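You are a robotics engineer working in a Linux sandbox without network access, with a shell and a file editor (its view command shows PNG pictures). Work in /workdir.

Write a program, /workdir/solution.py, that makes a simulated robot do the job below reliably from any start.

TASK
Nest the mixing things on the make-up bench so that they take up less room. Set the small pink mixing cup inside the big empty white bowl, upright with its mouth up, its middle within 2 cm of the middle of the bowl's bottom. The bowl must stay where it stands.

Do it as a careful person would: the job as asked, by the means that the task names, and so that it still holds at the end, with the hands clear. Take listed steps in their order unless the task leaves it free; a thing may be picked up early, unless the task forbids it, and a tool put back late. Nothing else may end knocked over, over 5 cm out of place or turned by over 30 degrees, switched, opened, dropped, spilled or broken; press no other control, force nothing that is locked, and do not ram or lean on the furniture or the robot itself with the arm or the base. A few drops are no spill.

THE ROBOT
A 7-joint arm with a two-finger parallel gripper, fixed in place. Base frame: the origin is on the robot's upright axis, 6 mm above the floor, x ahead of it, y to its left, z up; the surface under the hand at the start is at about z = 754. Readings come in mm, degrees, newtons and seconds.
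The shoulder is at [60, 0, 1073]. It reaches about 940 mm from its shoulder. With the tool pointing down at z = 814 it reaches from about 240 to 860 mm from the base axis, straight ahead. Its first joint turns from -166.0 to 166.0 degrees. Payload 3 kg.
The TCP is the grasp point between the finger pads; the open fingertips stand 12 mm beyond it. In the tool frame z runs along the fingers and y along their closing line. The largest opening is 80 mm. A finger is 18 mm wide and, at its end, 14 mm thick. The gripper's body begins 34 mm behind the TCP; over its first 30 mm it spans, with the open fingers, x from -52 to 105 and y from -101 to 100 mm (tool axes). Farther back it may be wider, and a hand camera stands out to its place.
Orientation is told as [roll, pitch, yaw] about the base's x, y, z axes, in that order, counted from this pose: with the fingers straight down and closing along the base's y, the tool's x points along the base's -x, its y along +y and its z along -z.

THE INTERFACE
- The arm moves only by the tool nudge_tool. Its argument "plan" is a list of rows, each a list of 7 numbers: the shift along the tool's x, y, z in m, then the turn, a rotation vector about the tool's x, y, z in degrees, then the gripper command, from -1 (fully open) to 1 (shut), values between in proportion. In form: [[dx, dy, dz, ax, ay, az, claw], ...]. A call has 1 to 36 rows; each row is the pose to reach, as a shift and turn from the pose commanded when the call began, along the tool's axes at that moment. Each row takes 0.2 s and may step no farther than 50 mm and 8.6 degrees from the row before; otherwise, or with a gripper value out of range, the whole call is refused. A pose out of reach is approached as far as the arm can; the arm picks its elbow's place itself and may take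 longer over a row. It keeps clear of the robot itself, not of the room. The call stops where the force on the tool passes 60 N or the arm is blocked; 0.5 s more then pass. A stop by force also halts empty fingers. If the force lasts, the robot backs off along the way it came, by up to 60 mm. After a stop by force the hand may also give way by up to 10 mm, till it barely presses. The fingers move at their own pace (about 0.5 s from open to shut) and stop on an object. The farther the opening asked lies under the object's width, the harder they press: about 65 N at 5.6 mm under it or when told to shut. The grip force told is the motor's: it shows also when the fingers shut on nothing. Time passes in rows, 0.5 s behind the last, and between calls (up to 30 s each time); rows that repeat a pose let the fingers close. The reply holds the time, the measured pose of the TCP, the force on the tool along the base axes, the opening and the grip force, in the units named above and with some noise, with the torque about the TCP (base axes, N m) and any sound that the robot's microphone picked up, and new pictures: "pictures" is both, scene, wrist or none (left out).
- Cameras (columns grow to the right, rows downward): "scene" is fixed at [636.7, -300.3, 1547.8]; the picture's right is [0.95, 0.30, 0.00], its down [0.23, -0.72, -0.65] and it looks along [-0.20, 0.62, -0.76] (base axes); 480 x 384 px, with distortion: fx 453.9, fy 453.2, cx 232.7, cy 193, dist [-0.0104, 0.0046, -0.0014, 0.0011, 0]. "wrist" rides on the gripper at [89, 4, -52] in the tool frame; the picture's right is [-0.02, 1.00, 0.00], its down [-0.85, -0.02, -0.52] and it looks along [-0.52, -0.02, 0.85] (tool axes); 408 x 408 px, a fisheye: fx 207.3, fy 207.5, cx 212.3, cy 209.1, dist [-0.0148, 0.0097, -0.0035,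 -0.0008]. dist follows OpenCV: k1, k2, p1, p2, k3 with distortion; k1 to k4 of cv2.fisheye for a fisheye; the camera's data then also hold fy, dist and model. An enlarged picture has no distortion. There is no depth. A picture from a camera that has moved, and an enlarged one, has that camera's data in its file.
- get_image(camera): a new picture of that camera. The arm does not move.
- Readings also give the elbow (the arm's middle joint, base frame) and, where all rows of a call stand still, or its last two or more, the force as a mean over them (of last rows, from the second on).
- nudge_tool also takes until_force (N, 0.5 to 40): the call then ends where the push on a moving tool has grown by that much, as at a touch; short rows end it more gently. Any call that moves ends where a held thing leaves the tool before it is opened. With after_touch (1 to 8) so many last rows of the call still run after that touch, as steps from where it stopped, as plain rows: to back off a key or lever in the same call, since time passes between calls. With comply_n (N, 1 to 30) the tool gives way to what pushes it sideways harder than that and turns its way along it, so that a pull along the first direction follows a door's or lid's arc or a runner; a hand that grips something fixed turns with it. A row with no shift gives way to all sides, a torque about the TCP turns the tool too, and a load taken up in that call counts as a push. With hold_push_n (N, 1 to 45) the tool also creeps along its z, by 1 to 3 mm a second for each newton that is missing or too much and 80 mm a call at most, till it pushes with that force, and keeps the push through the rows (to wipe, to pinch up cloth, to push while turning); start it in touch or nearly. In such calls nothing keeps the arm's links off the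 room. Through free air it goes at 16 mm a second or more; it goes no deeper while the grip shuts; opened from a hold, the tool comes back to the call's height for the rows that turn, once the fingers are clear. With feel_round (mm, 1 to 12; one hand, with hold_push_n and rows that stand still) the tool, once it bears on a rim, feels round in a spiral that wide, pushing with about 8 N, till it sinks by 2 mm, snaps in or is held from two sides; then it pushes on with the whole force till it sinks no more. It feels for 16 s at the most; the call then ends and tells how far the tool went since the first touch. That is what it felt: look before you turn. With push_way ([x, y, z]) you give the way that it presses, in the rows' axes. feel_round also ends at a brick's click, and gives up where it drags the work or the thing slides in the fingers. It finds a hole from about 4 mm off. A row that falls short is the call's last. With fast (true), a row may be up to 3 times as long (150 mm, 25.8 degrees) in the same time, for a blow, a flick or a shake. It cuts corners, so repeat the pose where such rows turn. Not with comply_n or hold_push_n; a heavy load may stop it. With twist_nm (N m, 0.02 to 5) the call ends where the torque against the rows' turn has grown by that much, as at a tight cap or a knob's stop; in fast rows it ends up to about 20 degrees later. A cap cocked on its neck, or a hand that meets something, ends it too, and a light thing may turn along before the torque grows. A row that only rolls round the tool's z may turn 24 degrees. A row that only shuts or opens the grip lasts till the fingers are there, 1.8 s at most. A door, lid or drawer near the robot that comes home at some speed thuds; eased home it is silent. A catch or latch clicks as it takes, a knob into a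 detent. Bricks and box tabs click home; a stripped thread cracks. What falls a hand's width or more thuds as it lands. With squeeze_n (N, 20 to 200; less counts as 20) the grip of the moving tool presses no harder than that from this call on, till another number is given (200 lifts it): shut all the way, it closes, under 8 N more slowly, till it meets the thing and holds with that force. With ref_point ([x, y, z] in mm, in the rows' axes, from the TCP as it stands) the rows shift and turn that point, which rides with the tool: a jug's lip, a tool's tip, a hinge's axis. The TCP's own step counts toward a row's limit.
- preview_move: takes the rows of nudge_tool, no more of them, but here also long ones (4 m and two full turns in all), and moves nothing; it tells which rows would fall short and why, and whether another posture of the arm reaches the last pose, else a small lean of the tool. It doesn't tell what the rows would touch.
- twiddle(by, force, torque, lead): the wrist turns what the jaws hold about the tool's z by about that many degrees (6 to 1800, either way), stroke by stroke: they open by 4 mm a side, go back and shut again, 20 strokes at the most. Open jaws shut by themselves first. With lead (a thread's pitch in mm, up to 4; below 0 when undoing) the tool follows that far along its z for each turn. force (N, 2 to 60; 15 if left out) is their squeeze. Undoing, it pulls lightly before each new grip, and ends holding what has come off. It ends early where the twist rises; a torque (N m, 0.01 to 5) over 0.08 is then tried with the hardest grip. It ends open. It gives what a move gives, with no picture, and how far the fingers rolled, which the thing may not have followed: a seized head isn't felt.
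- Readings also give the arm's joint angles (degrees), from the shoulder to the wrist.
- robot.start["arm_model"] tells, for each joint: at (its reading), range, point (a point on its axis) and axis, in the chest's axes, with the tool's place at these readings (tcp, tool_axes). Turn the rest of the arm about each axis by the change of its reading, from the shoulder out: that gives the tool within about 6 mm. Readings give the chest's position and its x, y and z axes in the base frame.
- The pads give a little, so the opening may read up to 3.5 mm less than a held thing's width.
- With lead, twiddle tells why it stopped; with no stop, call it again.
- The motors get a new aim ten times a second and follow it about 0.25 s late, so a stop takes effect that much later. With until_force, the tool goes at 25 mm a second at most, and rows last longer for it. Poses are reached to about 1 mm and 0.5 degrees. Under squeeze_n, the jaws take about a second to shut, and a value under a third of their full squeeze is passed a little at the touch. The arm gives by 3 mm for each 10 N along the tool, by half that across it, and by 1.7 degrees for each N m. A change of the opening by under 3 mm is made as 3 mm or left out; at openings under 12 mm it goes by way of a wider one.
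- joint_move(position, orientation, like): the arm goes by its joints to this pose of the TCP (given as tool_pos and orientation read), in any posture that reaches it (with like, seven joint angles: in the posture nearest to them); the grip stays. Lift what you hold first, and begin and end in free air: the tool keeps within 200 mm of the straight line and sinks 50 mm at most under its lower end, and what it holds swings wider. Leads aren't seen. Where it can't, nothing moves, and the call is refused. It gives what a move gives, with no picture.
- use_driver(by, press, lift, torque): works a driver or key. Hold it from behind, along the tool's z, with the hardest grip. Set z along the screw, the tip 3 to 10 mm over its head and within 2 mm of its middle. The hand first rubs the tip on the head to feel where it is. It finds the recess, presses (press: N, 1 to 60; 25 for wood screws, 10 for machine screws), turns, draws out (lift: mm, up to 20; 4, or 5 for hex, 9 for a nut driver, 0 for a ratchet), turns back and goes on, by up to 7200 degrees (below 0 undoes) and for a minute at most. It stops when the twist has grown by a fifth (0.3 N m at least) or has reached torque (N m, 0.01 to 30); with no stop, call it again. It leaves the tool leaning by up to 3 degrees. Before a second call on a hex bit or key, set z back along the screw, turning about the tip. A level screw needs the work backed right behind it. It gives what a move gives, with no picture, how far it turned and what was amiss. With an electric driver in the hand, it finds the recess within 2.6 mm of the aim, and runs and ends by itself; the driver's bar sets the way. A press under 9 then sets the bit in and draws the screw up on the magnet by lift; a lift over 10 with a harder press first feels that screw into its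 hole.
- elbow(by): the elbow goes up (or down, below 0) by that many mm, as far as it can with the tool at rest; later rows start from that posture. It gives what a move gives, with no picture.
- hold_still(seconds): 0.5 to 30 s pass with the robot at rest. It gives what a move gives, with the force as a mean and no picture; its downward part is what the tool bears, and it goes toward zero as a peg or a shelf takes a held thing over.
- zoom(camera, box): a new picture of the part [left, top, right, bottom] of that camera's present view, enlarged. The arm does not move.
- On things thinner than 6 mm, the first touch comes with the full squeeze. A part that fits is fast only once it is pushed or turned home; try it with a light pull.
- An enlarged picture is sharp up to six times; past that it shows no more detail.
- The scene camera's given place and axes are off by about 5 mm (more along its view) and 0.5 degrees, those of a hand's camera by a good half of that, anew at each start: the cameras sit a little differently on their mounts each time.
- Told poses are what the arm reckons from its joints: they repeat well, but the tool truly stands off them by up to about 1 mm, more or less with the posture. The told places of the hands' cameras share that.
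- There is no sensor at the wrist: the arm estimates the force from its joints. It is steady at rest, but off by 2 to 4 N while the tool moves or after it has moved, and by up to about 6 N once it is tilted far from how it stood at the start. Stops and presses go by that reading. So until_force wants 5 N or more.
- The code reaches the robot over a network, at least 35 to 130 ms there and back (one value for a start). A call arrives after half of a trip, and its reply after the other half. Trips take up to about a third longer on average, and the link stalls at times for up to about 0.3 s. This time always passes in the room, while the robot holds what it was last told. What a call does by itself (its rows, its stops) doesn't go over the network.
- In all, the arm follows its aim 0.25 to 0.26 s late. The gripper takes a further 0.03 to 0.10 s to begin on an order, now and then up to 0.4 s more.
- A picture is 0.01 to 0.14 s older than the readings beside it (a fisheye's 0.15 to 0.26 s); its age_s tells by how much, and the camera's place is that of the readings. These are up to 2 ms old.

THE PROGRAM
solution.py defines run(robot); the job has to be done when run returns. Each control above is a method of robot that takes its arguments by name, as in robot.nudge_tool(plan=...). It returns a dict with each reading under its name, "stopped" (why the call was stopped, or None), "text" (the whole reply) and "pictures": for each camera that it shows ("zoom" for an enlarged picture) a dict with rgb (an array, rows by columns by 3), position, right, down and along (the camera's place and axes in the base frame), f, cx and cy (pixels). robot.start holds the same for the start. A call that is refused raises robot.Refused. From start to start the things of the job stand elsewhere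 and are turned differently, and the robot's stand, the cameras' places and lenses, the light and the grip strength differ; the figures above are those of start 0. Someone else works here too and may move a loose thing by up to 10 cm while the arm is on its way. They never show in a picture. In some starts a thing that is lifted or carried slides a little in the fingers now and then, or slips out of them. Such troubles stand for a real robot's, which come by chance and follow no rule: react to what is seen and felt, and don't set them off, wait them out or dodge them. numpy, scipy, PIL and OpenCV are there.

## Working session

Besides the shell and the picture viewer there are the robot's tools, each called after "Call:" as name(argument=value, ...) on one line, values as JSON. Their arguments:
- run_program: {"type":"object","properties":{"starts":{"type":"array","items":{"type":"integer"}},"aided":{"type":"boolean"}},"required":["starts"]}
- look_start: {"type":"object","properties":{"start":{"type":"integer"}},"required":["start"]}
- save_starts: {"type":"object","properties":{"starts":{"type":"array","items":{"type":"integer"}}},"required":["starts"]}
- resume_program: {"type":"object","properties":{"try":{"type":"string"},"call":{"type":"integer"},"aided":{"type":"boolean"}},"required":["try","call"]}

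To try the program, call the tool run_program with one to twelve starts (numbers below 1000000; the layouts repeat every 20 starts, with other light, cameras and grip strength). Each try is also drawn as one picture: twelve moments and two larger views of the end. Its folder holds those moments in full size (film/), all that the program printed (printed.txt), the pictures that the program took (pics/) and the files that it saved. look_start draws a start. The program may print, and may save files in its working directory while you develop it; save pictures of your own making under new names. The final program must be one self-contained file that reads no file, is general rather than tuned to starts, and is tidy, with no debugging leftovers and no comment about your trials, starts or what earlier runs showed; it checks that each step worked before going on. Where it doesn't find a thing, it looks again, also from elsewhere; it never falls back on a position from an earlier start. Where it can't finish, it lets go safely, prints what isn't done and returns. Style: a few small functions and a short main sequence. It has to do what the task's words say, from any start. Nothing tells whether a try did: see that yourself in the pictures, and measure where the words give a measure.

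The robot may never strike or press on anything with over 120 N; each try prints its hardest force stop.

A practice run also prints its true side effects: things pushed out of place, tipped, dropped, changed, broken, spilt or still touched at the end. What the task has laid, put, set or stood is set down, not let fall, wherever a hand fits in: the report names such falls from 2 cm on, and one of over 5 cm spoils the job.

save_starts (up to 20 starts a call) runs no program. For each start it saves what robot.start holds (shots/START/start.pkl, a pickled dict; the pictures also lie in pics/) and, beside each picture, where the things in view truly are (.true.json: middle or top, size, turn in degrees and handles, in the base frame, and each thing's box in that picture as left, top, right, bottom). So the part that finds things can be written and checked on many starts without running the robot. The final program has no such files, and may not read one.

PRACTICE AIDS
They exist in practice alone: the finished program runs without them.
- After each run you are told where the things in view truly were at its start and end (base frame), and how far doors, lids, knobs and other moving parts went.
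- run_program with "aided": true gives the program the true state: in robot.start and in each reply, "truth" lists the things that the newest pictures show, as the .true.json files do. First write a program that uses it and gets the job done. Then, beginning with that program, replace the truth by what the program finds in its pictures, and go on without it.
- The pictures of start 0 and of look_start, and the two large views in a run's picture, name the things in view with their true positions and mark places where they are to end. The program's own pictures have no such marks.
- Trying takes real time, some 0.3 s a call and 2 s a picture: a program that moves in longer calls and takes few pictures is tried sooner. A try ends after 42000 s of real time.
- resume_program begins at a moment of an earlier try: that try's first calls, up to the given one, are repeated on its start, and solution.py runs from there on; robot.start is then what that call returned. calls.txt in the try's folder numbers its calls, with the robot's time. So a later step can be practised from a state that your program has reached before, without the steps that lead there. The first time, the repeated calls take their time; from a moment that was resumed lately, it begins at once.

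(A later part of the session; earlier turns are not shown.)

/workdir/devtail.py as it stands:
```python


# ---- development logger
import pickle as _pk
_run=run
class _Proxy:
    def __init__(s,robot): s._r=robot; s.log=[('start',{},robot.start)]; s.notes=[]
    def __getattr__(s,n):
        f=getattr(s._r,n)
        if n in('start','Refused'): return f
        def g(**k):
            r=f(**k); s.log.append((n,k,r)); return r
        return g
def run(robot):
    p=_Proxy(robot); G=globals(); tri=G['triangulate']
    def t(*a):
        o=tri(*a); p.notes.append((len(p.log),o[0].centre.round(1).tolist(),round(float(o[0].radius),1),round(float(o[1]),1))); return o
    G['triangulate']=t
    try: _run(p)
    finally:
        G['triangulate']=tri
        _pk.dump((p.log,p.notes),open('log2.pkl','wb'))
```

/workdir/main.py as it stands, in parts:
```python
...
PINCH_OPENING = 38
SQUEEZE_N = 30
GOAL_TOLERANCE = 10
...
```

Call:
run_program(starts=[10,11,12,13,14,15,16,17,18,19])

```text
start 10: the program ran to its end; ended at 47 s after 19 calls; force stops 0; side effects: none; picture: runs/007_start10/film.png
truly, at the start (base frame, mm): mask mixing cup middle [593.0, 434.0, 789.0], turned -69.0 degrees; rinse bowl top [187.0, 381.0, 766.0], turned -162.0 degrees; rinsing bowl middle [187.0, 381.0, 797.0], turned -162.0 degrees; middle bench drawer middle [337.0, 451.0, 655.0], slid to 54.5 (shut 0.0, open 280.0); face cloth middle [480.0, 674.0, 762.0], its own corners [[410.0, 592.0, 763.0], [557.0, 605.0, 763.0], [549.0, 752.0, 762.0], [401.0, 739.0, 763.0]], 100% lying open; silver ring middle [331.0, 687.0, 769.0], turned -65.0 degrees
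truly, at the end (base frame, mm): mask mixing cup middle [187.0, 382.0, 794.0], turned -34.0 degrees; rinse bowl top [187.0, 381.0, 766.0], turned -162.0 degrees; rinsing bowl middle [187.0, 381.0, 797.0], turned -162.0 degrees; palette lid middle [97.0, 606.0, 774.0], turned to -0.0 degrees (shut 0.0, open 115.0); tool pot middle [-6.0, 578.0, 812.0], turned -38.0 degrees; eyeshadow palette middle [97.0, 606.0, 766.0], turned 27.0 degrees; nail polish cap middle [-95.0, 476.0, 798.0], turned 30.0 degrees; nail polish bottle middle [-95.0, 476.0, 782.0], turned 30.0 degrees; middle bench drawer middle [337.0, 451.0, 655.0], slid to 54.5 (shut 0.0, open 280.0); nail polish bottle middle [-106.0, 542.0, 782.0], turned -8.0 degrees; left bench drawer middle [-59.0, 461.0, 655.0], slid to 0.0 (shut 0.0, open 280.0); kabuki brush middle [185.0, 723.0, 801.0], turned -111.0 degrees; nail polish bottle middle [-79.0, 611.0, 782.0], turned -17.0 degrees; silver ring middle [331.0, 687.0, 769.0], turned -65.0 degrees; ring dish middle [324.0, 701.0, 769.0], turned -65.0 degrees; gold ring middle [317.0, 716.0, 769.0], turned -65.0 degrees
truly, parts that move: middle bench drawer slides from 0 (shut) to 280 (open) mm: 54.5 at the start, 54.5 to 54.5 on the way, 54.5 at the end; palette lid turns from 0 (shut) to 115 (open) degrees: -0 at the start, -0 to -0 on the way, -0 at the end; left bench drawer slides from 0 (shut) to 280 (open) mm: 0 at the start, 0 to 0 on the way, 0 at the end; right bench drawer slides from 0 (shut) to 280 (open) mm: 0 at the start, 0 to 0 on the way, 0 at the end; face brush head turns from 0 (shut) to 360 (open) degrees: 0 at the start, 0 to 0 on the way, 0 at the end; mask pump slides from 0 (shut) to 11 (open) mm: -0 at the start, -0 to -0 on the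 way, -0 at the end; jewellery bath button slides from 0 (shut) to 2 (open) mm: -0 at the start, -0 to -0 on the way, -0 at the end
Done: the cup stands in the bowl, 4 mm from its middle.

start 11: the program ran to its end; ended at 44 s after 19 calls; force stops 0; side effects: none; picture: runs/007_start11/film.png
truly, at the start (base frame, mm): mask mixing cup middle [607.0, 425.0, 796.0], turned 171.0 degrees; rinse bowl top [363.0, 356.0, 773.0], turned -147.0 degrees; rinsing bowl middle [363.0, 356.0, 804.0], turned -147.0 degrees; tool pot middle [89.0, 518.0, 818.0], turned -35.0 degrees; palette lid middle [207.0, 589.0, 781.0], turned to -0.0 degrees (shut 0.0, open 115.0); nail polish cap middle [75.0, 585.0, 809.0], turned -2.0 degrees; eyeshadow palette middle [207.0, 589.0, 773.0], turned -44.0 degrees; nail polish bottle middle [75.0, 585.0, 792.0], turned -2.0 degrees; kabuki brush middle [361.0, 645.0, 808.0], turned -123.0 degrees; nail polish cap middle [11.0, 593.0, 809.0], turned 8.0 degrees; nail polish cap middle [-19.0, 553.0, 809.0], turned -19.0 degrees; silver ring middle [465.0, 557.0, 776.0], turned -120.0 degrees; nail polish bottle middle [11.0, 593.0, 792.0], turned 8.0 degrees; nail polish bottle middle [-19.0, 553.0, 792.0], turned -19.0 degrees; ring dish middle [473.0, 571.0, 776.0], turned -120.0 degrees; gold ring middle [481.0, 585.0, 776.0], turned -120.0 degrees
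truly, at the end (base frame, mm): mask mixing cup middle [366.0, 361.0, 801.0], turned 176.0 degrees; rinse bowl top [363.0, 356.0, 773.0], turned -147.0 degrees; rinsing bowl middle [363.0, 356.0, 804.0], turned -147.0 degrees; silver ring middle [465.0, 557.0, 776.0], turned -120.0 degrees; middle bench drawer middle [425.0, 416.0, 662.0], slid to 0.0 (shut 0.0, open 280.0); ring dish middle [473.0, 571.0, 776.0], turned -120.0 degrees; palette lid middle [207.0, 589.0, 781.0], turned to -0.0 degrees (shut 0.0, open 115.0); gold ring middle [481.0, 585.0, 776.0], turned -120.0 degrees; eyeshadow palette middle [207.0, 589.0, 773.0], turned -44.0 degrees; tool pot middle [89.0, 518.0, 818.0], turned -35.0 degrees; kabuki brush middle [361.0, 645.0, 808.0], turned -123.0 degrees; nail polish cap middle [75.0, 585.0, 809.0], turned -2.0 degrees; face cloth middle [609.0, 546.0, 769.0], its own corners [[522.0, 483.0, 769.0], [668.0, 461.0, 770.0], [693.0, 606.0, 769.0], [547.0, 628.0, 770.0]], 100% lying open; nail polish bottle middle [75.0, 585.0, 792.0], turned -2.0 degrees; nail polish cap middle [11.0, 593.0, 809.0], turned 8.0 degrees; left bench drawer middle [36.0, 461.0, 662.0], slid to 0.0 (shut 0.0, open 280.0)
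truly, parts that move: palette lid turns from 0 (shut) to 115 (open) degrees: -0 at the start, -0 to -0 on the way, -0 at the end; middle bench drawer slides from 0 (shut) to 280 (open) mm: 0 at the start, 0 to 0 on the way, 0 at the end; jewellery bath button slides from 0 (shut) to 2 (open) mm: -0 at the start, -0 to -0 on the way, -0 at the end; left bench drawer slides from 0 (shut) to 280 (open) mm: 0 at the start, 0 to 0 on the way, 0 at the end; face brush head turns from 0 (shut) to 360 (open) degrees: 0 at the start, 0 to 0 on the way, 0 at the end; mask pump slides from 0 (shut) to 11 (open) mm: -0 at the start, -0 to -0 on the way, -0 at the end; jewellery bath lid turns from 0 (shut) to 100 (open) degrees: -0 at the start, -0 to -0 on the way, -0 at the end; face brush button slides from 0 (shut) to 2 (open) mm: -0 at the start, -0 to -0 on the way, -0 at the end
Done: the cup stands in the bowl, 8 mm from its middle.

start 12: the program ran to its end; ended at 94 s after 41 calls; force stops 0; side effects: none; picture: runs/007_start12/film.png
truly, at the start (base frame, mm): mask mixing cup middle [753.0, 474.0, 786.0], turned 112.0 degrees; rinse bowl top [451.0, 499.0, 763.0], turned 31.0 degrees
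truly, at the end (base frame, mm): mask mixing cup middle [449.0, 495.0, 791.0], turned 82.0 degrees; rinse bowl top [447.0, 497.0, 763.0], turned 31.0 degrees; rinsing bowl middle [447.0, 497.0, 793.0], turned 31.0 degrees; face cloth middle [499.0, 689.0, 759.0], its own corners [[424.0, 611.0, 759.0], [572.0, 615.0, 759.0], [572.0, 762.0, 759.0], [424.0, 759.0, 760.0]], 100% lying open; middle bench drawer middle [340.0, 530.0, 652.0], slid to 0.0 (shut 0.0, open 280.0); silver ring middle [346.0, 737.0, 766.0], turned -112.0 degrees; ring dish middle [351.0, 751.0, 766.0], turned -112.0 degrees; gold ring middle [357.0, 766.0, 766.0], turned -112.0 degrees; face brush head middle [623.0, 758.0, 872.0], turned to 0.0 degrees (shut 0.0, open 360.0); mask spatula middle [678.0, 636.0, 761.0], turned 22.0 degrees; face brush button middle [622.0, 759.0, 830.0], slid to -0.0 (shut 0.0, open 2.0); electric face brush middle [613.0, 776.0, 825.0], turned 29.0 degrees; jewellery bath button middle [440.0, 824.0, 796.0], slid to -0.0 (shut 0.0, open 2.0); kabuki brush middle [203.0, 753.0, 798.0], turned -39.0 degrees; palette lid middle [107.0, 686.0, 771.0], turned to -0.0 degrees (shut 0.0, open 115.0); eyeshadow palette middle [107.0, 687.0, 763.0], turned 15.0 degrees
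truly, parts that move: middle bench drawer slides from 0 (shut) to 280 (open) mm: 0 at the start, 0 to 0 on the way, 0 at the end; face brush head turns from 0 (shut) to 360 (open) degrees: 0 at the start, 0 to 0 on the way, 0 at the end; jewellery bath button slides from 0 (shut) to 2 (open) mm: -0 at the start, -0 to -0 on the way, -0 at the end; face brush button slides from 0 (shut) to 2 (open) mm: -0 at the start, -0 to -0 on the way, -0 at the end; palette lid turns from 0 (shut) to 115 (open) degrees: -0 at the start, -0 to -0 on the way, -0 at the end; right bench drawer slides from 0 (shut) to 280 (open) mm: 0 at the start, 0 to 0 on the way, 0 at the end; mask pump slides from 0 (shut) to 11 (open) mm: -0 at the start, -0 to -0 on the way, -0 at the end; soap pump slides from 0 (shut) to 11 (open) mm: -0 at the start, -0 to -0 on the way, -0 at the end
Setback: a move did not get there (stopped in row 9: the held thing left the tool; the commanded pose is now the measured one).
Done: the cup stands in the bowl, 2 mm from its middle.

start 13: the program ran to its end; ended at 56 s after 23 calls; force stops 0; side effects: none; picture: runs/007_start13/film.png
truly, at the start (base frame, mm): mask mixing cup middle [636.0, 586.0, 793.0], turned -172.0 degrees; rinse bowl top [371.0, 461.0, 771.0], turned -139.0 degrees
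truly, at the end (base frame, mm): mask mixing cup middle [372.0, 459.0, 798.0], turned -159.0 degrees; rinse bowl top [371.0, 461.0, 771.0], turned -139.0 degrees; rinsing bowl middle [371.0, 461.0, 801.0], turned -139.0 degrees; silver ring middle [296.0, 640.0, 773.0], turned -107.0 degrees; middle bench drawer middle [305.0, 456.0, 659.0], slid to 51.5 (shut 0.0, open 280.0); ring dish middle [301.0, 655.0, 774.0], turned -107.0 degrees; gold ring middle [306.0, 670.0, 773.0], turned -107.0 degrees; face cloth middle [457.0, 671.0, 767.0], its own corners [[384.0, 591.0, 767.0], [531.0, 599.0, 767.0], [527.0, 746.0, 767.0], [380.0, 738.0, 767.0]], 100% lying open; kabuki brush middle [182.0, 674.0, 805.0], turned -127.0 degrees; palette lid middle [84.0, 594.0, 779.0], turned to -0.0 degrees (shut 0.0, open 115.0); eyeshadow palette middle [84.0, 594.0, 770.0], turned 51.0 degrees; jewellery bath button middle [394.0, 804.0, 804.0], slid to -0.0 (shut 0.0, open 2.0); mask spatula middle [627.0, 664.0, 769.0], turned 29.0 degrees; tool pot middle [-25.0, 572.0, 816.0], turned 49.0 degrees; face brush head middle [516.0, 838.0, 880.0], turned to 0.0 degrees (shut 0.0, open 360.0)
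truly, parts that move: middle bench drawer slides from 0 (shut) to 280 (open) mm: 51.5 at the start, 51.5 to 51.5 on the way, 51.5 at the end; palette lid turns from 0 (shut) to 115 (open) degrees: -0 at the start, -0 to -0 on the way, -0 at the end; jewellery bath button slides from 0 (shut) to 2 (open) mm: -0 at the start, -0 to -0 on the way, -0 at the end; mask pump slides from 0 (shut) to 11 (open) mm: -0 at the start, -0 to -0 on the way, -0 at the end; face brush head turns from 0 (shut) to 360 (open) degrees: 0 at the start, 0 to 0 on the way, 0 at the end; glass cleaner trigger turns from 0 (shut) to 22 (open) degrees: -0 at the start, -0 to -0 on the way, -0 at the end; face brush button slides from 0 (shut) to 2 (open) mm: -0 at the start, -0 to -0 on the way, -0 at the end; soap pump slides from 0 (shut) to 11 (open) mm: -0 at the start, -0 to -0 on the way, -0 at the end
Done: the cup stands in the bowl, 1 mm from its middle.

start 14: the program ran to its end; ended at 79 s after 36 calls; force stops 0; side effects: none; picture: runs/007_start14/film.png
truly, at the start (base frame, mm): mask mixing cup middle [665.0, 425.0, 789.0], turned -136.0 degrees; rinse bowl top [344.0, 388.0, 767.0], turned -180.0 degrees; rinsing bowl middle [344.0, 388.0, 797.0], turned -180.0 degrees
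truly, at the end (base frame, mm): mask mixing cup middle [346.0, 387.0, 794.0], turned -126.0 degrees; rinse bowl top [344.0, 388.0, 767.0], turned -180.0 degrees; rinsing bowl middle [344.0, 388.0, 797.0], turned -180.0 degrees; palette lid middle [260.0, 621.0, 774.0], turned to -0.0 degrees (shut 0.0, open 115.0); eyeshadow palette middle [260.0, 621.0, 766.0], turned 64.0 degrees; silver ring middle [448.0, 604.0, 769.0], turned -102.0 degrees; ring dish middle [451.0, 620.0, 769.0], turned -102.0 degrees; tool pot middle [88.0, 575.0, 812.0], turned 25.0 degrees; gold ring middle [454.0, 635.0, 769.0], turned -102.0 degrees; kabuki brush middle [329.0, 699.0, 801.0], turned -130.0 degrees; nail polish cap middle [9.0, 583.0, 798.0], turned -2.0 degrees; face cloth middle [591.0, 610.0, 762.0], its own corners [[507.0, 542.0, 763.0], [654.0, 527.0, 763.0], [672.0, 674.0, 762.0], [525.0, 688.0, 763.0]], 100% lying open; nail polish bottle middle [9.0, 583.0, 782.0], turned -2.0 degrees; nail polish cap middle [-37.0, 588.0, 798.0], turned -16.0 degrees
truly, parts that move: palette lid turns from 0 (shut) to 115 (open) degrees: -0 at the start, -0 to -0 on the way, -0 at the end; middle bench drawer slides from 0 (shut) to 280 (open) mm: 0 at the start, 0 to 0 on the way, 0 at the end; face brush head turns from 0 (shut) to 360 (open) degrees: 0 at the start, 0 to 0 on the way, 0 at the end; jewellery bath button slides from 0 (shut) to 2 (open) mm: -0 at the start, -0 to -0 on the way, -0 at the end; mask pump slides from 0 (shut) to 11 (open) mm: -0 at the start, -0 to -0 on the way, -0 at the end; jewellery bath lid turns from 0 (shut) to 100 (open) degrees: -0 at the start, -0 to -0 on the way, -0 at the end; face brush button slides from 0 (shut) to 2 (open)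 mm: -0 at the start, -0 to -0 on the way, -0 at the end
Setback: a move did not get there (stopped in row 6: the held thing left the tool; the commanded pose is now the measured one).
Done: the cup stands in the bowl, 2 mm from its middle.

start 15: the program ran to its end; ended at 47 s after 19 calls; force stops 0; side effects: none; picture: runs/007_start15/film.png
truly, at the start (base frame, mm): mask mixing cup middle [786.0, 358.0, 790.0], turned 62.0 degrees; rinse bowl top [273.0, 388.0, 767.0], turned -51.0 degrees
truly, at the end (base frame, mm): mask mixing cup middle [275.0, 388.0, 795.0], turned 97.0 degrees; rinse bowl top [273.0, 388.0, 767.0], turned -51.0 degrees; rinsing bowl middle [273.0, 388.0, 797.0], turned -51.0 degrees; palette lid middle [167.0, 593.0, 775.0], turned to -0.0 degrees (shut 0.0, open 115.0); eyeshadow palette middle [167.0, 593.0, 766.0], turned -29.0 degrees; silver ring middle [345.0, 645.0, 769.0], turned -88.0 degrees; kabuki brush middle [185.0, 682.0, 801.0], turned -57.0 degrees; ring dish middle [345.0, 661.0, 770.0], turned -88.0 degrees; gold ring middle [344.0, 677.0, 769.0], turned -88.0 degrees; tool pot middle [-43.0, 569.0, 812.0], turned 2.0 degrees; face cloth middle [484.0, 618.0, 763.0], its own corners [[407.0, 542.0, 763.0], [554.0, 542.0, 763.0], [558.0, 689.0, 763.0], [410.0, 689.0, 764.0]], 100% lying open; nail polish cap middle [-93.0, 533.0, 800.0], turned 4.0 degrees; nail polish bottle middle [-93.0, 533.0, 784.0], turned 4.0 degrees
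truly, parts that move: palette lid turns from 0 (shut) to 115 (open) degrees: -0 at the start, -0 to -0 on the way, -0 at the end; right bench drawer slides from 0 (shut) to 280 (open) mm: 0 at the start, 0 to 0 on the way, 0 at the end; glass cleaner trigger turns from 0 (shut) to 22 (open) degrees: -0 at the start, -0 to -0 on the way, -0 at the end; jewellery bath button slides from 0 (shut) to 2 (open) mm: -0 at the start, -0 to -0 on the way, -0 at the end
Done: the cup stands in the bowl, 2 mm from its middle.

start 16: the program ran to its end; ended at 42 s after 19 calls; force stops 0; side effects: none; picture: runs/007_start16/film.png
truly, at the start (base frame, mm): mask mixing cup middle [520.0, 364.0, 795.0], turned -57.0 degrees; rinse bowl top [215.0, 443.0, 772.0], turned -132.0 degrees; rinsing bowl middle [215.0, 443.0, 802.0], turned -132.0 degrees; palette lid middle [146.0, 605.0, 780.0], turned to -0.0 degrees (shut 0.0, open 115.0); eyeshadow palette middle [147.0, 606.0, 772.0], turned -26.0 degrees; nail polish cap middle [-83.0, 508.0, 810.0], turned 57.0 degrees; kabuki brush middle [162.0, 696.0, 807.0], turned -56.0 degrees; tool pot middle [-47.0, 611.0, 817.0], turned 60.0 degrees; nail polish bottle middle [-83.0, 508.0, 791.0], turned 57.0 degrees; silver ring middle [292.0, 668.0, 775.0], turned -122.0 degrees
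truly, at the end (base frame, mm): mask mixing cup middle [215.0, 443.0, 800.0], turned -23.0 degrees; rinse bowl top [215.0, 443.0, 772.0], turned -132.0 degrees; rinsing bowl middle [215.0, 443.0, 802.0], turned -132.0 degrees; palette lid middle [146.0, 605.0, 780.0], turned to -0.0 degrees (shut 0.0, open 115.0); eyeshadow palette middle [147.0, 606.0, 772.0], turned -26.0 degrees; middle bench drawer middle [299.0, 498.0, 661.0], slid to 0.0 (shut 0.0, open 280.0); kabuki brush middle [162.0, 696.0, 807.0], turned -56.0 degrees; nail polish cap middle [-83.0, 508.0, 810.0], turned 57.0 degrees; silver ring middle [292.0, 668.0, 775.0], turned -122.0 degrees; ring dish middle [300.0, 681.0, 775.0], turned -122.0 degrees; nail polish bottle middle [-83.0, 508.0, 791.0], turned 57.0 degrees; tool pot middle [-47.0, 611.0, 817.0], turned 60.0 degrees; gold ring middle [309.0, 695.0, 775.0], turned -122.0 degrees; face cloth middle [458.0, 657.0, 768.0], its own corners [[384.0, 580.0, 768.0], [531.0, 583.0, 768.0], [531.0, 730.0, 768.0], [384.0, 727.0, 769.0]], 100% lying open; nail polish cap middle [-139.0, 603.0, 810.0], turned 18.0 degrees; nail polish cap middle [-162.0, 558.0, 810.0], turned -9.0 degrees
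truly, parts that move: palette lid turns from 0 (shut) to 115 (open) degrees: -0 at the start, -0 to -0 on the way, -0 at the end; middle bench drawer slides from 0 (shut) to 280 (open) mm: 0 at the start, 0 to 0 on the way, 0 at the end; left bench drawer slides from 0 (shut) to 280 (open) mm: 0 at the start, 0 to 0 on the way, 0 at the end; right bench drawer slides from 0 (shut) to 280 (open) mm: 0 at the start, 0 to 0 on the way, 0 at the end; face brush head turns from 0 (shut) to 360 (open) degrees: 0 at the start, 0 to 0 on the way, 0 at the end
Done: the cup stands in the bowl, 3 mm from its middle.

start 17: the program ran to its end; ended at 49 s after 20 calls; force stops 0; side effects: none; picture: runs/007_start17/film.png
truly, at the start (base frame, mm): mask mixing cup middle [568.0, 568.0, 791.0], turned 85.0 degrees; rinse bowl top [227.0, 484.0, 768.0], turned 133.0 degrees; rinsing bowl middle [227.0, 484.0, 798.0], turned 133.0 degrees; palette lid middle [187.0, 652.0, 776.0], turned to -0.0 degrees (shut 0.0, open 115.0); tool pot middle [28.0, 627.0, 813.0], turned -14.0 degrees; eyeshadow palette middle [187.0, 652.0, 767.0], turned -32.0 degrees; nail polish cap middle [-40.0, 622.0, 802.0], turned -11.0 degrees; middle bench drawer middle [347.0, 531.0, 656.0], slid to 30.1 (shut 0.0, open 280.0); nail polish bottle middle [-40.0, 622.0, 785.0], turned -11.0 degrees
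truly, at the end (base frame, mm): mask mixing cup middle [229.0, 485.0, 796.0], turned 105.0 degrees; rinse bowl top [227.0, 484.0, 768.0], turned 133.0 degrees; rinsing bowl middle [227.0, 484.0, 798.0], turned 133.0 degrees; palette lid middle [187.0, 652.0, 776.0], turned to -0.0 degrees (shut 0.0, open 115.0); eyeshadow palette middle [187.0, 652.0, 767.0], turned -32.0 degrees; tool pot middle [28.0, 627.0, 813.0], turned -14.0 degrees; middle bench drawer middle [347.0, 531.0, 656.0], slid to 30.1 (shut 0.0, open 280.0); nail polish bottle middle [-40.0, 622.0, 785.0], turned -11.0 degrees; kabuki brush middle [251.0, 781.0, 802.0], turned -72.0 degrees; nail polish cap middle [-118.0, 534.0, 802.0], turned -19.0 degrees; silver ring middle [356.0, 744.0, 770.0], turned -84.0 degrees; nail polish bottle middle [-118.0, 534.0, 785.0], turned -19.0 degrees; ring dish middle [354.0, 760.0, 771.0], turned -84.0 degrees; left bench drawer middle [-46.0, 521.0, 656.0], slid to 0.0 (shut 0.0, open 280.0); gold ring middle [353.0, 776.0, 770.0], turned -84.0 degrees; face cloth middle [496.0, 727.0, 764.0], its own corners [[425.0, 646.0, 764.0], [572.0, 657.0, 764.0], [565.0, 804.0, 764.0], [418.0, 793.0, 765.0]], 100% lying open
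truly, parts that move: palette lid turns from 0 (shut) to 115 (open) degrees: -0 at the start, -0 to -0 on the way, -0 at the end; middle bench drawer slides from 0 (shut) to 280 (open) mm: 30.1 at the start, 30.1 to 30.1 on the way, 30.1 at the end; left bench drawer slides from 0 (shut) to 280 (open) mm: 0 at the start, 0 to 0 on the way, 0 at the end
Looking further: the bowl is not seen where it should be.
Done: the cup stands in the bowl, 4 mm from its middle.

start 18: the program ran to its end; ended at 46 s after 19 calls; force stops 0; side effects: none; picture: runs/007_start18/film.png
truly, at the start (base frame, mm): mask mixing cup middle [693.0, 474.0, 782.0], turned 138.0 degrees; rinse bowl top [233.0, 436.0, 759.0], turned 142.0 degrees; rinsing bowl middle [233.0, 436.0, 789.0], turned 142.0 degrees
truly, at the end (base frame, mm): mask mixing cup middle [232.0, 437.0, 787.0], turned 170.0 degrees; rinse bowl top [233.0, 436.0, 759.0], turned 142.0 degrees; rinsing bowl middle [233.0, 436.0, 789.0], turned 142.0 degrees; middle bench drawer middle [294.0, 476.0, 647.0], slid to 37.8 (shut 0.0, open 280.0); palette lid middle [146.0, 652.0, 767.0], turned to -0.0 degrees (shut 0.0, open 115.0); eyeshadow palette middle [146.0, 652.0, 759.0], turned -41.0 degrees; tool pot middle [-54.0, 571.0, 804.0], turned -21.0 degrees; silver ring middle [317.0, 696.0, 762.0], turned -88.0 degrees; ring dish middle [317.0, 712.0, 762.0], turned -88.0 degrees; gold ring middle [316.0, 728.0, 762.0], turned -88.0 degrees; kabuki brush middle [214.0, 776.0, 794.0], turned -61.0 degrees; nail polish cap middle [-125.0, 563.0, 796.0], turned 19.0 degrees; face cloth middle [456.0, 670.0, 755.0], its own corners [[380.0, 594.0, 755.0], [527.0, 595.0, 755.0],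 [530.0, 742.0, 755.0], [382.0, 741.0, 756.0]], 100% lying open; nail polish bottle middle [-125.0, 563.0, 778.0], turned 19.0 degrees; left bench drawer middle [-98.0, 469.0, 647.0], slid to 31.8 (shut 0.0, open 280.0); nail polish cap middle [-166.0, 583.0, 796.0], turned -10.0 degrees
truly, parts that move: palette lid turns from 0 (shut) to 115 (open) degrees: -0 at the start, -0 to -0 on the way, -0 at the end; middle bench drawer slides from 0 (shut) to 280 (open) mm: 37.8 at the start, 37.8 to 37.8 on the way, 37.8 at the end; left bench drawer slides from 0 (shut) to 280 (open) mm: 31.8 at the start, 31.8 to 31.8 on the way, 31.8 at the end; glass cleaner trigger turns from 0 (shut) to 22 (open) degrees: -0 at the start, -0 to -0 on the way, -0 at the end; face brush head turns from 0 (shut) to 360 (open) degrees: 0 at the start, 0 to 0 on the way, 0 at the end; face brush button slides from 0 (shut) to 2 (open) mm: -0 at the start, -0 to -0 on the way, -0 at the end; mask pump slides from 0 (shut) to 11 (open) mm: -0 at the start, -0 to -0 on the way, -0 at the end; soap pump slides from 0 (shut) to 11 (open) mm: -0 at the start, -0 to -0 on the way, -0 at the end
Done: the cup stands in the bowl, 4 mm from its middle.

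start 19: the program ran to its end; ended at 56 s after 23 calls; force stops 0; side effects: none; picture: runs/007_start19/film.png
truly, at the start (base frame, mm): mask mixing cup middle [653.0, 303.0, 792.0], turned -132.0 degrees; rinse bowl top [463.0, 386.0, 769.0], turned 72.0 degrees; rinsing bowl middle [463.0, 386.0, 799.0], turned 72.0 degrees; silver ring middle [382.0, 596.0, 771.0], turned -155.0 degrees; ring dish middle [397.0, 603.0, 772.0], turned -155.0 degrees; gold ring middle [411.0, 610.0, 771.0], turned -155.0 degrees; kabuki brush middle [285.0, 629.0, 803.0], turned -151.0 degrees; face cloth middle [542.0, 588.0, 765.0], its own corners [[457.0, 522.0, 765.0], [603.0, 505.0, 765.0], [625.0, 651.0, 765.0], [478.0, 668.0, 766.0]], 100% lying open; middle bench drawer middle [361.0, 453.0, 657.0], slid to 0.0 (shut 0.0, open 280.0); palette lid middle [166.0, 575.0, 777.0], turned to -0.0 degrees (shut 0.0, open 115.0); eyeshadow palette middle [165.0, 576.0, 768.0], turned 26.0 degrees; mask spatula middle [689.0, 490.0, 767.0], turned 16.0 degrees; face brush head middle [677.0, 655.0, 878.0], turned to 0.0 degrees (shut 0.0, open 360.0); jewellery bath button middle [503.0, 730.0, 802.0], slid to -0.0 (shut 0.0, open 2.0); face brush button middle [676.0, 657.0, 836.0], slid to -0.0 (shut 0.0, open 2.0); electric face brush middle [669.0, 675.0, 831.0], turned 22.0 degrees
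truly, at the end (base frame, mm): mask mixing cup middle [464.0, 386.0, 797.0], turned -114.0 degrees; rinse bowl top [463.0, 386.0, 769.0], turned 72.0 degrees; rinsing bowl middle [463.0, 386.0, 799.0], turned 72.0 degrees; silver ring middle [382.0, 596.0, 771.0], turned -155.0 degrees; ring dish middle [397.0, 603.0, 772.0], turned -155.0 degrees; gold ring middle [411.0, 610.0, 771.0], turned -155.0 degrees; face cloth middle [542.0, 588.0, 765.0], its own corners [[457.0, 522.0, 765.0], [603.0, 505.0, 765.0], [625.0, 651.0, 765.0], [478.0, 668.0, 766.0]], 100% lying open; middle bench drawer middle [361.0, 453.0, 657.0], slid to 0.0 (shut 0.0, open 280.0); kabuki brush middle [285.0, 629.0, 803.0], turned -151.0 degrees; mask spatula middle [689.0, 490.0, 767.0], turned 16.0 degrees; palette lid middle [166.0, 575.0, 777.0], turned to -0.0 degrees (shut 0.0, open 115.0); face brush head middle [677.0, 655.0, 878.0], turned to 0.0 degrees (shut 0.0, open 360.0); eyeshadow palette middle [165.0, 576.0, 768.0], turned 26.0 degrees; face brush button middle [676.0, 657.0, 836.0], slid to -0.0 (shut 0.0, open 2.0); jewellery bath button middle [503.0, 730.0, 802.0], slid to -0.0 (shut 0.0, open 2.0); electric face brush middle [669.0, 675.0, 831.0], turned 22.0 degrees
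truly, parts that move: middle bench drawer slides from 0 (shut) to 280 (open) mm: 0 at the start, 0 to 0 on the way, 0 at the end; palette lid turns from 0 (shut) to 115 (open) degrees: -0 at the start, -0 to -0 on the way, -0 at the end; face brush head turns from 0 (shut) to 360 (open) degrees: 0 at the start, 0 to 0 on the way, 0 at the end; jewellery bath button slides from 0 (shut) to 2 (open) mm: -0 at the start, -0 to -0 on the way, -0 at the end; face brush button slides from 0 (shut) to 2 (open) mm: -0 at the start, -0 to -0 on the way, -0 at the end; right bench drawer slides from 0 (shut) to 280 (open) mm: 0 at the start, 0 to 0 on the way, 0 at the end; glass cleaner trigger turns from 0 (shut) to 22 (open) degrees: -0 at the start, -0 to -0 on the way, -0 at the end; mask pump slides from 0 (shut) to 11 (open) mm: -0 at the start, -0 to -0 on the way, -0 at the end
Done: the cup stands in the bowl, 2 mm from its middle.
```

```bash
cd /workdir; cp main.py main_v1.py; cat > show2.py <<'E'
import pickle,sys,numpy as np,cv2
ims=[]
for spec in sys.argv[1:]:
    run,a,b=spec.split(':'); L,N=pickle.load(open(f'runs/{run}/log2.pkl','rb')); print(run,N)
    for i,(n,k,r) in enumerate(L):
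        if not int(a)<=i<=int(b): continue
        if 'tool_pos' in r: print(i,r['time'],r['tool_pos'],r['orientation'],'F',r['force'],r['width'],r['gripper_force'],(r['stopped'] or '')[:60],[l for l in r['text'].split('\n') if 'sound' in l or 'hear' in l])
        if 'wrist' in (r.get('pictures') or {}):
            im=np.ascontiguousarray(r['pictures']['wrist']['rgb'][:,:,::-1]); cv2.putText(im,f'{run[4:]} {i}',(5,20),0,0.6,(0,255,255),2); ims.append(im)
while len(ims)%4: ims.append(ims[0]*0)
cv2.imwrite('m.png',np.vstack([np.hstack(ims[i:i+4]) for i in range(0,len(ims),4)]))
E
python3 show2.py 007_start12:10:32 007_start14:10:27
```

```text
007_start12 [(5, [452.1, 497.7, 827.0], 81.3, 0.3), (10, [735.3, 451.8, 870.3], 22.5, 15.5), (14, [673.0, 521.5, 813.5], 33.8, 0.4), (27, [447.4, 495.9, 829.1], 80.2, 0.5), (32, [423.9, 505.0, 819.1], 34.7, 0.3)]
10 26.1 [700.8, 438.8, 981.9] [0.0, -0.4, 124.6] F [-1.3, 0.0, -0.2] 80.1 0.0  []
11 29.7 [637.1, 472.4, 981.9] [0.0, 0.0, 39.3] F [0.2, -0.2, -1.4] 80.1 0.0  []
12 33.5 [624.0, 478.6, 981.7] [-0.1, 0.1, 130.2] F [-1.7, 0.9, -1.0] 80.1 0.0  []
13 35.2 [625.5, 479.2, 866.5] [0.0, 0.1, 130.2] F [0.5, 0.1, 1.1] 80.1 0.1  []
14 36.7 [641.9, 494.9, 855.0] [-10.1, -0.2, 130.3] F [-0.4, -0.6, 0.3] 38.2 0.0  []
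15 39.5 [648.7, 501.5, 805.2] [-9.9, 0.2, 130.3] F [-0.2, -0.1, -0.2] 38.2 0.1  []
16 41.8 [648.7, 501.4, 805.2] [-9.9, 0.2, 130.3] F [-0.3, -0.2, -0.2] 4.4 33.4  []
17 43.7 [648.8, 500.2, 894.2] [-9.9, 0.2, 130.3] F [-0.2, -1.2, -1.7] 4.4 33.8  []
18 45.8 [433.2, 471.6, 894.0] [-10.2, 0.0, 141.8] F [0.6, -0.5, 0.0] 0.0 0.0 stopped in row 9: the held thing left the tool; the commande []
19 47.2 [433.0, 471.3, 893.9] [-10.0, -0.1, 141.7] F [1.3, -1.0, -0.1] 28.1 0.0  []
20 48.4 [428.3, 466.2, 932.9] [-10.0, -0.1, 141.7] F [-0.5, 0.5, -0.2] 28.1 0.0  []
21 49.3 [428.8, 465.7, 977.1] [-10.0, -0.1, 141.7] F [-0.2, -0.1, -1.6] 28.1 0.0  []
22 52.9 [358.0, 377.0, 1043.2] [-0.1, 0.0, 51.8] F [-0.8, 0.1, 0.2] 80.1 0.1  []
23 54.3 [355.7, 378.0, 1043.2] [-0.1, 0.0, 51.9] F [-0.3, -0.4, -0.3] 80.1 0.1  []
24 56.1 [407.1, 441.8, 997.7] [0.0, 0.0, 51.9] F [-0.7, -0.5, -0.4] 80.1 0.1  []
25 59.7 [406.6, 443.1, 998.3] [-0.1, 0.1, 142.0] F [-0.1, -0.1, -0.2] 80.1 0.0  []
26 61.2 [408.8, 444.8, 927.7] [-0.1, 0.1, 142.0] F [-0.6, 0.4, -0.2] 80.1 0.1  []
27 62.7 [409.1, 445.0, 976.5] [0.1, -0.1, 141.5] F [-2.1, -1.7, -0.5] 80.1 0.0  []
28 66.2 [341.2, 389.0, 1043.4] [0.2, -0.5, 54.5] F [-0.4, -0.2, 0.6] 80.1 0.0  []
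29 68.0 [389.3, 453.6, 981.9] [0.1, 0.2, 54.1] F [-1.0, 0.4, 0.0] 80.1 0.1  []
30 71.6 [388.5, 454.8, 981.8] [0.0, 0.3, 144.1] F [-0.3, 0.4, 0.1] 80.1 0.0  []
31 73.4 [386.5, 455.4, 865.8] [0.0, -0.1, 144.2] F [-1.5, -1.0, 0.0] 80.1 0.1  []
32 75.8 [430.5, 464.5, 860.4] [-10.0, 0.1, -170.7] F [-1.5, -1.4, -0.7] 38.2 0.0  []
007_start14 [(5, [345.2, 386.5, 831.3], 81.2, 0.5), (10, [665.6, 424.4, 820.9], 33.3, 0.9), (22, [345.3, 386.3, 832.5], 80.6, 0.6), (27, [625.1, 403.6, 816.8], 33.9, 0.4)]
10 24.4 [632.6, 401.6, 862.2] [-10.2, -0.1, 125.2] F [0.0, 0.5, 0.7] 37.5 0.0  []
11 27.2 [640.2, 405.7, 812.6] [-9.7, 0.1, 125.2] F [1.3, 0.1, 1.9] 37.5 0.1  []
12 28.9 [640.2, 405.8, 812.6] [-9.7, 0.2, 125.2] F [1.3, 0.2, 2.1] 4.3 22.1  []
13 30.7 [639.3, 406.5, 897.6] [-9.7, 0.1, 125.2] F [1.3, 2.4, -1.6] 0.0 17.2 stopped in row 6: the held thing left the tool; the commande []
14 32.0 [639.3, 406.5, 897.9] [-9.7, 0.1, 125.2] F [1.3, 2.4, -1.5] 27.9 0.0  []
15 33.3 [633.7, 402.9, 937.1] [-9.7, 0.1, 125.2] F [0.9, 0.6, 0.6] 27.9 0.0  []
16 34.2 [634.2, 402.0, 977.2] [-9.7, 0.1, 125.2] F [1.1, 0.5, 0.2] 27.9 0.1  []
17 37.8 [452.2, 276.9, 1042.5] [-0.2, 0.0, 35.3] F [1.2, 0.6, 0.4] 80.0 0.1  []
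18 39.7 [342.8, 388.1, 1043.9] [0.3, 0.0, 53.8] F [0.9, 0.0, 1.0] 80.0 0.0  []
19 41.3 [305.1, 332.3, 997.9] [-0.1, 0.0, 53.8] F [0.5, 0.5, 0.7] 80.0 0.0  []
20 44.9 [307.1, 333.7, 998.1] [-0.1, 0.2, 143.1] F [1.0, 0.1, 1.0] 80.0 0.1  []
21 46.4 [308.9, 334.2, 928.1] [0.2, -0.4, 143.6] F [0.8, 0.6, 0.1] 80.0 0.0  []
22 47.7 [308.7, 334.3, 976.9] [0.2, -0.4, 143.6] F [-0.1, -1.2, -0.6] 80.0 0.1  []
23 51.9 [451.6, 277.4, 1043.8] [0.0, -0.2, 35.2] F [-0.3, 0.9, -0.2] 80.0 0.2  []
24 54.0 [575.7, 364.7, 981.6] [0.0, -0.1, 35.3] F [0.3, -2.0, -1.4] 80.0 0.1  []
25 57.6 [573.8, 365.5, 982.5] [0.2, 0.3, 125.4] F [-0.3, 0.7, 1.3] 80.0 0.1  []
26 59.4 [574.9, 367.5, 865.7] [-0.1, 0.0, 125.3] F [-0.1, -0.1, 0.6] 80.0 0.0  []
27 60.7 [592.0, 380.5, 858.1] [-9.8, -0.2, 125.8] F [0.7, 0.0, 0.0] 38.1 0.0  []
```

View /workdir/runs/007_start12/film.png

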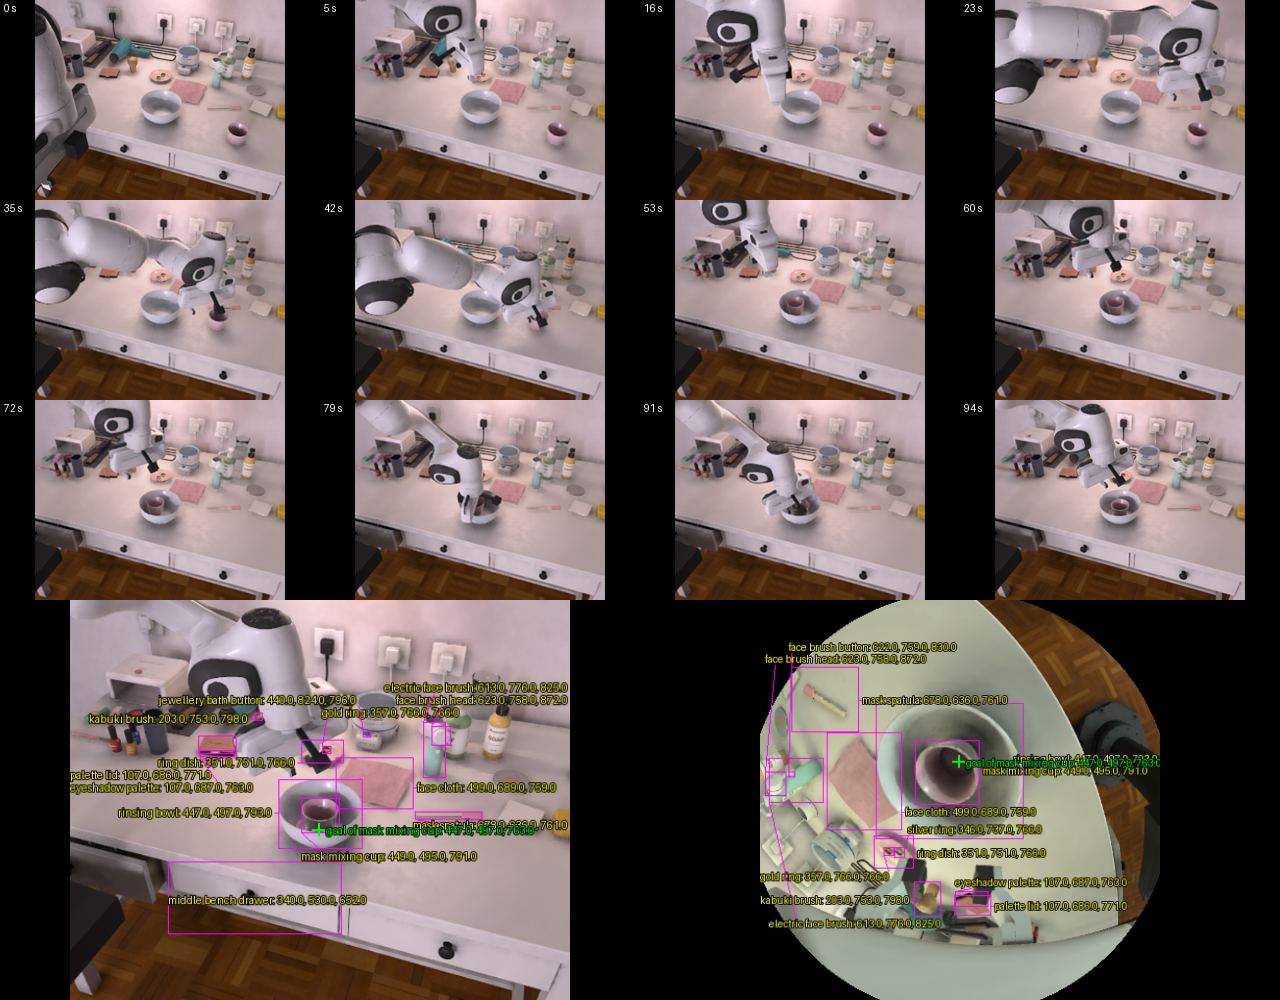

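```bash
cd /workdir; sed 's/^SQUEEZE_N = 30/SQUEEZE_N = 60/' main.py | cat - devtail.py > solution.py
```

```text
(no output)
```

Call:
run_program(starts=[12,14], aided=true)

```text
start 12: the program ran to its end; ended at 55 s after 23 calls; force stops 0; side effects: none; picture: runs/008_start12/film.png
truly, at the start (base frame, mm): mask mixing cup middle [753.0, 474.0, 786.0], turned 112.0 degrees; rinse bowl top [451.0, 499.0, 763.0], turned 31.0 degrees
truly, at the end (base frame, mm): mask mixing cup middle [454.0, 498.0, 791.0], turned 130.0 degrees; rinse bowl top [451.0, 499.0, 763.0], turned 31.0 degrees; rinsing bowl middle [451.0, 499.0, 793.0], turned 31.0 degrees; face cloth middle [499.0, 689.0, 759.0], its own corners [[424.0, 611.0, 759.0], [572.0, 615.0, 759.0], [572.0, 762.0, 759.0], [424.0, 759.0, 760.0]], 100% lying open; middle bench drawer middle [340.0, 530.0, 652.0], slid to 0.0 (shut 0.0, open 280.0); silver ring middle [346.0, 737.0, 766.0], turned -112.0 degrees; ring dish middle [351.0, 751.0, 766.0], turned -112.0 degrees; gold ring middle [357.0, 766.0, 766.0], turned -112.0 degrees; face brush head middle [623.0, 758.0, 872.0], turned to 0.0 degrees (shut 0.0, open 360.0); mask spatula middle [678.0, 636.0, 761.0], turned 22.0 degrees; face brush button middle [622.0, 759.0, 830.0], slid to -0.0 (shut 0.0, open 2.0); electric face brush middle [613.0, 776.0, 825.0], turned 29.0 degrees; jewellery bath button middle [440.0, 824.0, 796.0], slid to -0.0 (shut 0.0, open 2.0); kabuki brush middle [203.0, 753.0, 798.0], turned -39.0 degrees; palette lid middle [107.0, 686.0, 771.0], turned to -0.0 degrees (shut 0.0, open 115.0); right bench drawer middle [731.0, 550.0, 651.0], slid to 0.0 (shut 0.0, open 280.0)
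truly, parts that move: middle bench drawer slides from 0 (shut) to 280 (open) mm: 0 at the start, 0 to 0 on the way, 0 at the end; face brush head turns from 0 (shut) to 360 (open) degrees: 0 at the start, 0 to 0 on the way, 0 at the end; jewellery bath button slides from 0 (shut) to 2 (open) mm: -0 at the start, -0 to -0 on the way, -0 at the end; face brush button slides from 0 (shut) to 2 (open) mm: -0 at the start, -0 to -0 on the way, -0 at the end; palette lid turns from 0 (shut) to 115 (open) degrees: -0 at the start, -0 to -0 on the way, -0 at the end; right bench drawer slides from 0 (shut) to 280 (open) mm: 0 at the start, 0 to 0 on the way, 0 at the end; mask pump slides from 0 (shut) to 11 (open) mm: -0 at the start, -0 to -0 on the way, -0 at the end
Done: the cup stands in the bowl, 3 mm from its middle.

start 14: the program ran to its end; ended at 52 s after 23 calls; force stops 0; side effects: none; picture: runs/008_start14/film.png
truly, at the start (base frame, mm): mask mixing cup middle [665.0, 425.0, 789.0], turned -136.0 degrees; rinse bowl top [344.0, 388.0, 767.0], turned -180.0 degrees; rinsing bowl middle [344.0, 388.0, 797.0], turned -180.0 degrees
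truly, at the end (base frame, mm): mask mixing cup middle [346.0, 388.0, 794.0], turned -114.0 degrees; rinse bowl top [344.0, 388.0, 767.0], turned -180.0 degrees; rinsing bowl middle [344.0, 388.0, 797.0], turned -180.0 degrees; palette lid middle [260.0, 621.0, 774.0], turned to -0.0 degrees (shut 0.0, open 115.0); eyeshadow palette middle [260.0, 621.0, 766.0], turned 64.0 degrees; silver ring middle [448.0, 604.0, 769.0], turned -102.0 degrees; ring dish middle [451.0, 620.0, 769.0], turned -102.0 degrees; tool pot middle [88.0, 575.0, 812.0], turned 25.0 degrees; gold ring middle [454.0, 635.0, 769.0], turned -102.0 degrees; kabuki brush middle [329.0, 699.0, 801.0], turned -130.0 degrees; nail polish cap middle [9.0, 583.0, 798.0], turned -2.0 degrees; face cloth middle [591.0, 610.0, 762.0], its own corners [[507.0, 542.0, 763.0], [654.0, 527.0, 763.0], [672.0, 674.0, 762.0], [525.0, 688.0, 763.0]], 100% lying open; nail polish bottle middle [9.0, 583.0, 782.0], turned -2.0 degrees; nail polish cap middle [-37.0, 588.0, 798.0], turned -16.0 degrees
truly, parts that move: palette lid turns from 0 (shut) to 115 (open) degrees: -0 at the start, -0 to -0 on the way, -0 at the end; middle bench drawer slides from 0 (shut) to 280 (open) mm: 0 at the start, 0 to 0 on the way, 0 at the end; face brush head turns from 0 (shut) to 360 (open) degrees: 0 at the start, 0 to 0 on the way, 0 at the end; jewellery bath button slides from 0 (shut) to 2 (open) mm: -0 at the start, -0 to -0 on the way, -0 at the end; mask pump slides from 0 (shut) to 11 (open) mm: -0 at the start, -0 to -0 on the way, -0 at the end
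Done: the cup stands in the bowl, 2 mm from its middle.
```

```bash
cd /workdir; python3 rep.py 008 -v | grep -E -A6 -B1 "held thing|log2" | cut -c1-170; grep -i -E "thud|sound" -r runs/008*/calls.txt runs/008*/printed.txt | head
```

```text
runs/008_start12/log2.pkl
0 start 0.0 [459.8, -27.6, 1088.2] [-0.1, 0.1, 0.1] 80.1  ([753.0, 474.0, 786.0], 0)
1 nudge_tool 3.5 [356.4, 377.7, 1043.3] [0.2, 0.1, 51.9] 80.1  ([753.0, 474.0, 786.0], 0)
2 nudge_tool 5.3 [411.0, 443.9, 997.8] [0.0, -0.3, 51.8] 80.1  ([753.0, 474.0, 786.0], 0)
3 nudge_tool 8.9 [410.7, 444.4, 998.2] [0.0, 0.2, 141.6] 80.1  ([753.0, 474.0, 786.0], 0)
4 nudge_tool 10.5 [412.9, 445.5, 928.0] [0.0, 0.2, 141.5] 80.1  ([753.0, 474.0, 786.0], 0)
5 nudge_tool 12.1 [413.3, 445.6, 977.6] [0.3, 0.0, 141.6] 80.1  False
--
   tri r80.9 e[ 0.9 -1.4 -1.3] m0.3 | tri r27.4 e[35.5 22.7 31.7] m25.5 | tri r33.8 e[-0.4  0.6 -0.5] m0.4 | hand[  1 -29  24] t0 | END [ 3. -1. -2.] 0
runs/008_start14/log2.pkl
0 start 0.0 [432.3, 158.2, 1071.3] [0.0, 0.0, 0.1] 80.0  ([665.0, 425.0, 789.0], 0)
1 nudge_tool 3.0 [359.8, 375.0, 1042.6] [-0.1, 0.0, 51.4] 80.0  ([665.0, 425.0, 789.0], 0)
2 nudge_tool 4.5 [304.1, 332.4, 998.3] [0.0, 0.0, 53.4] 80.0  ([665.0, 425.0, 789.0], 0)
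3 nudge_tool 8.1 [307.4, 334.0, 998.4] [0.1, 0.1, 143.6] 80.0  ([665.0, 425.0, 789.0], 0)
4 nudge_tool 9.7 [308.7, 334.9, 927.8] [-0.2, 0.0, 143.5] 80.0  ([665.0, 425.0, 789.0], 0)
5 nudge_tool 11.3 [308.4, 334.7, 976.6] [-0.2, 0.0, 143.5] 80.0  False
```

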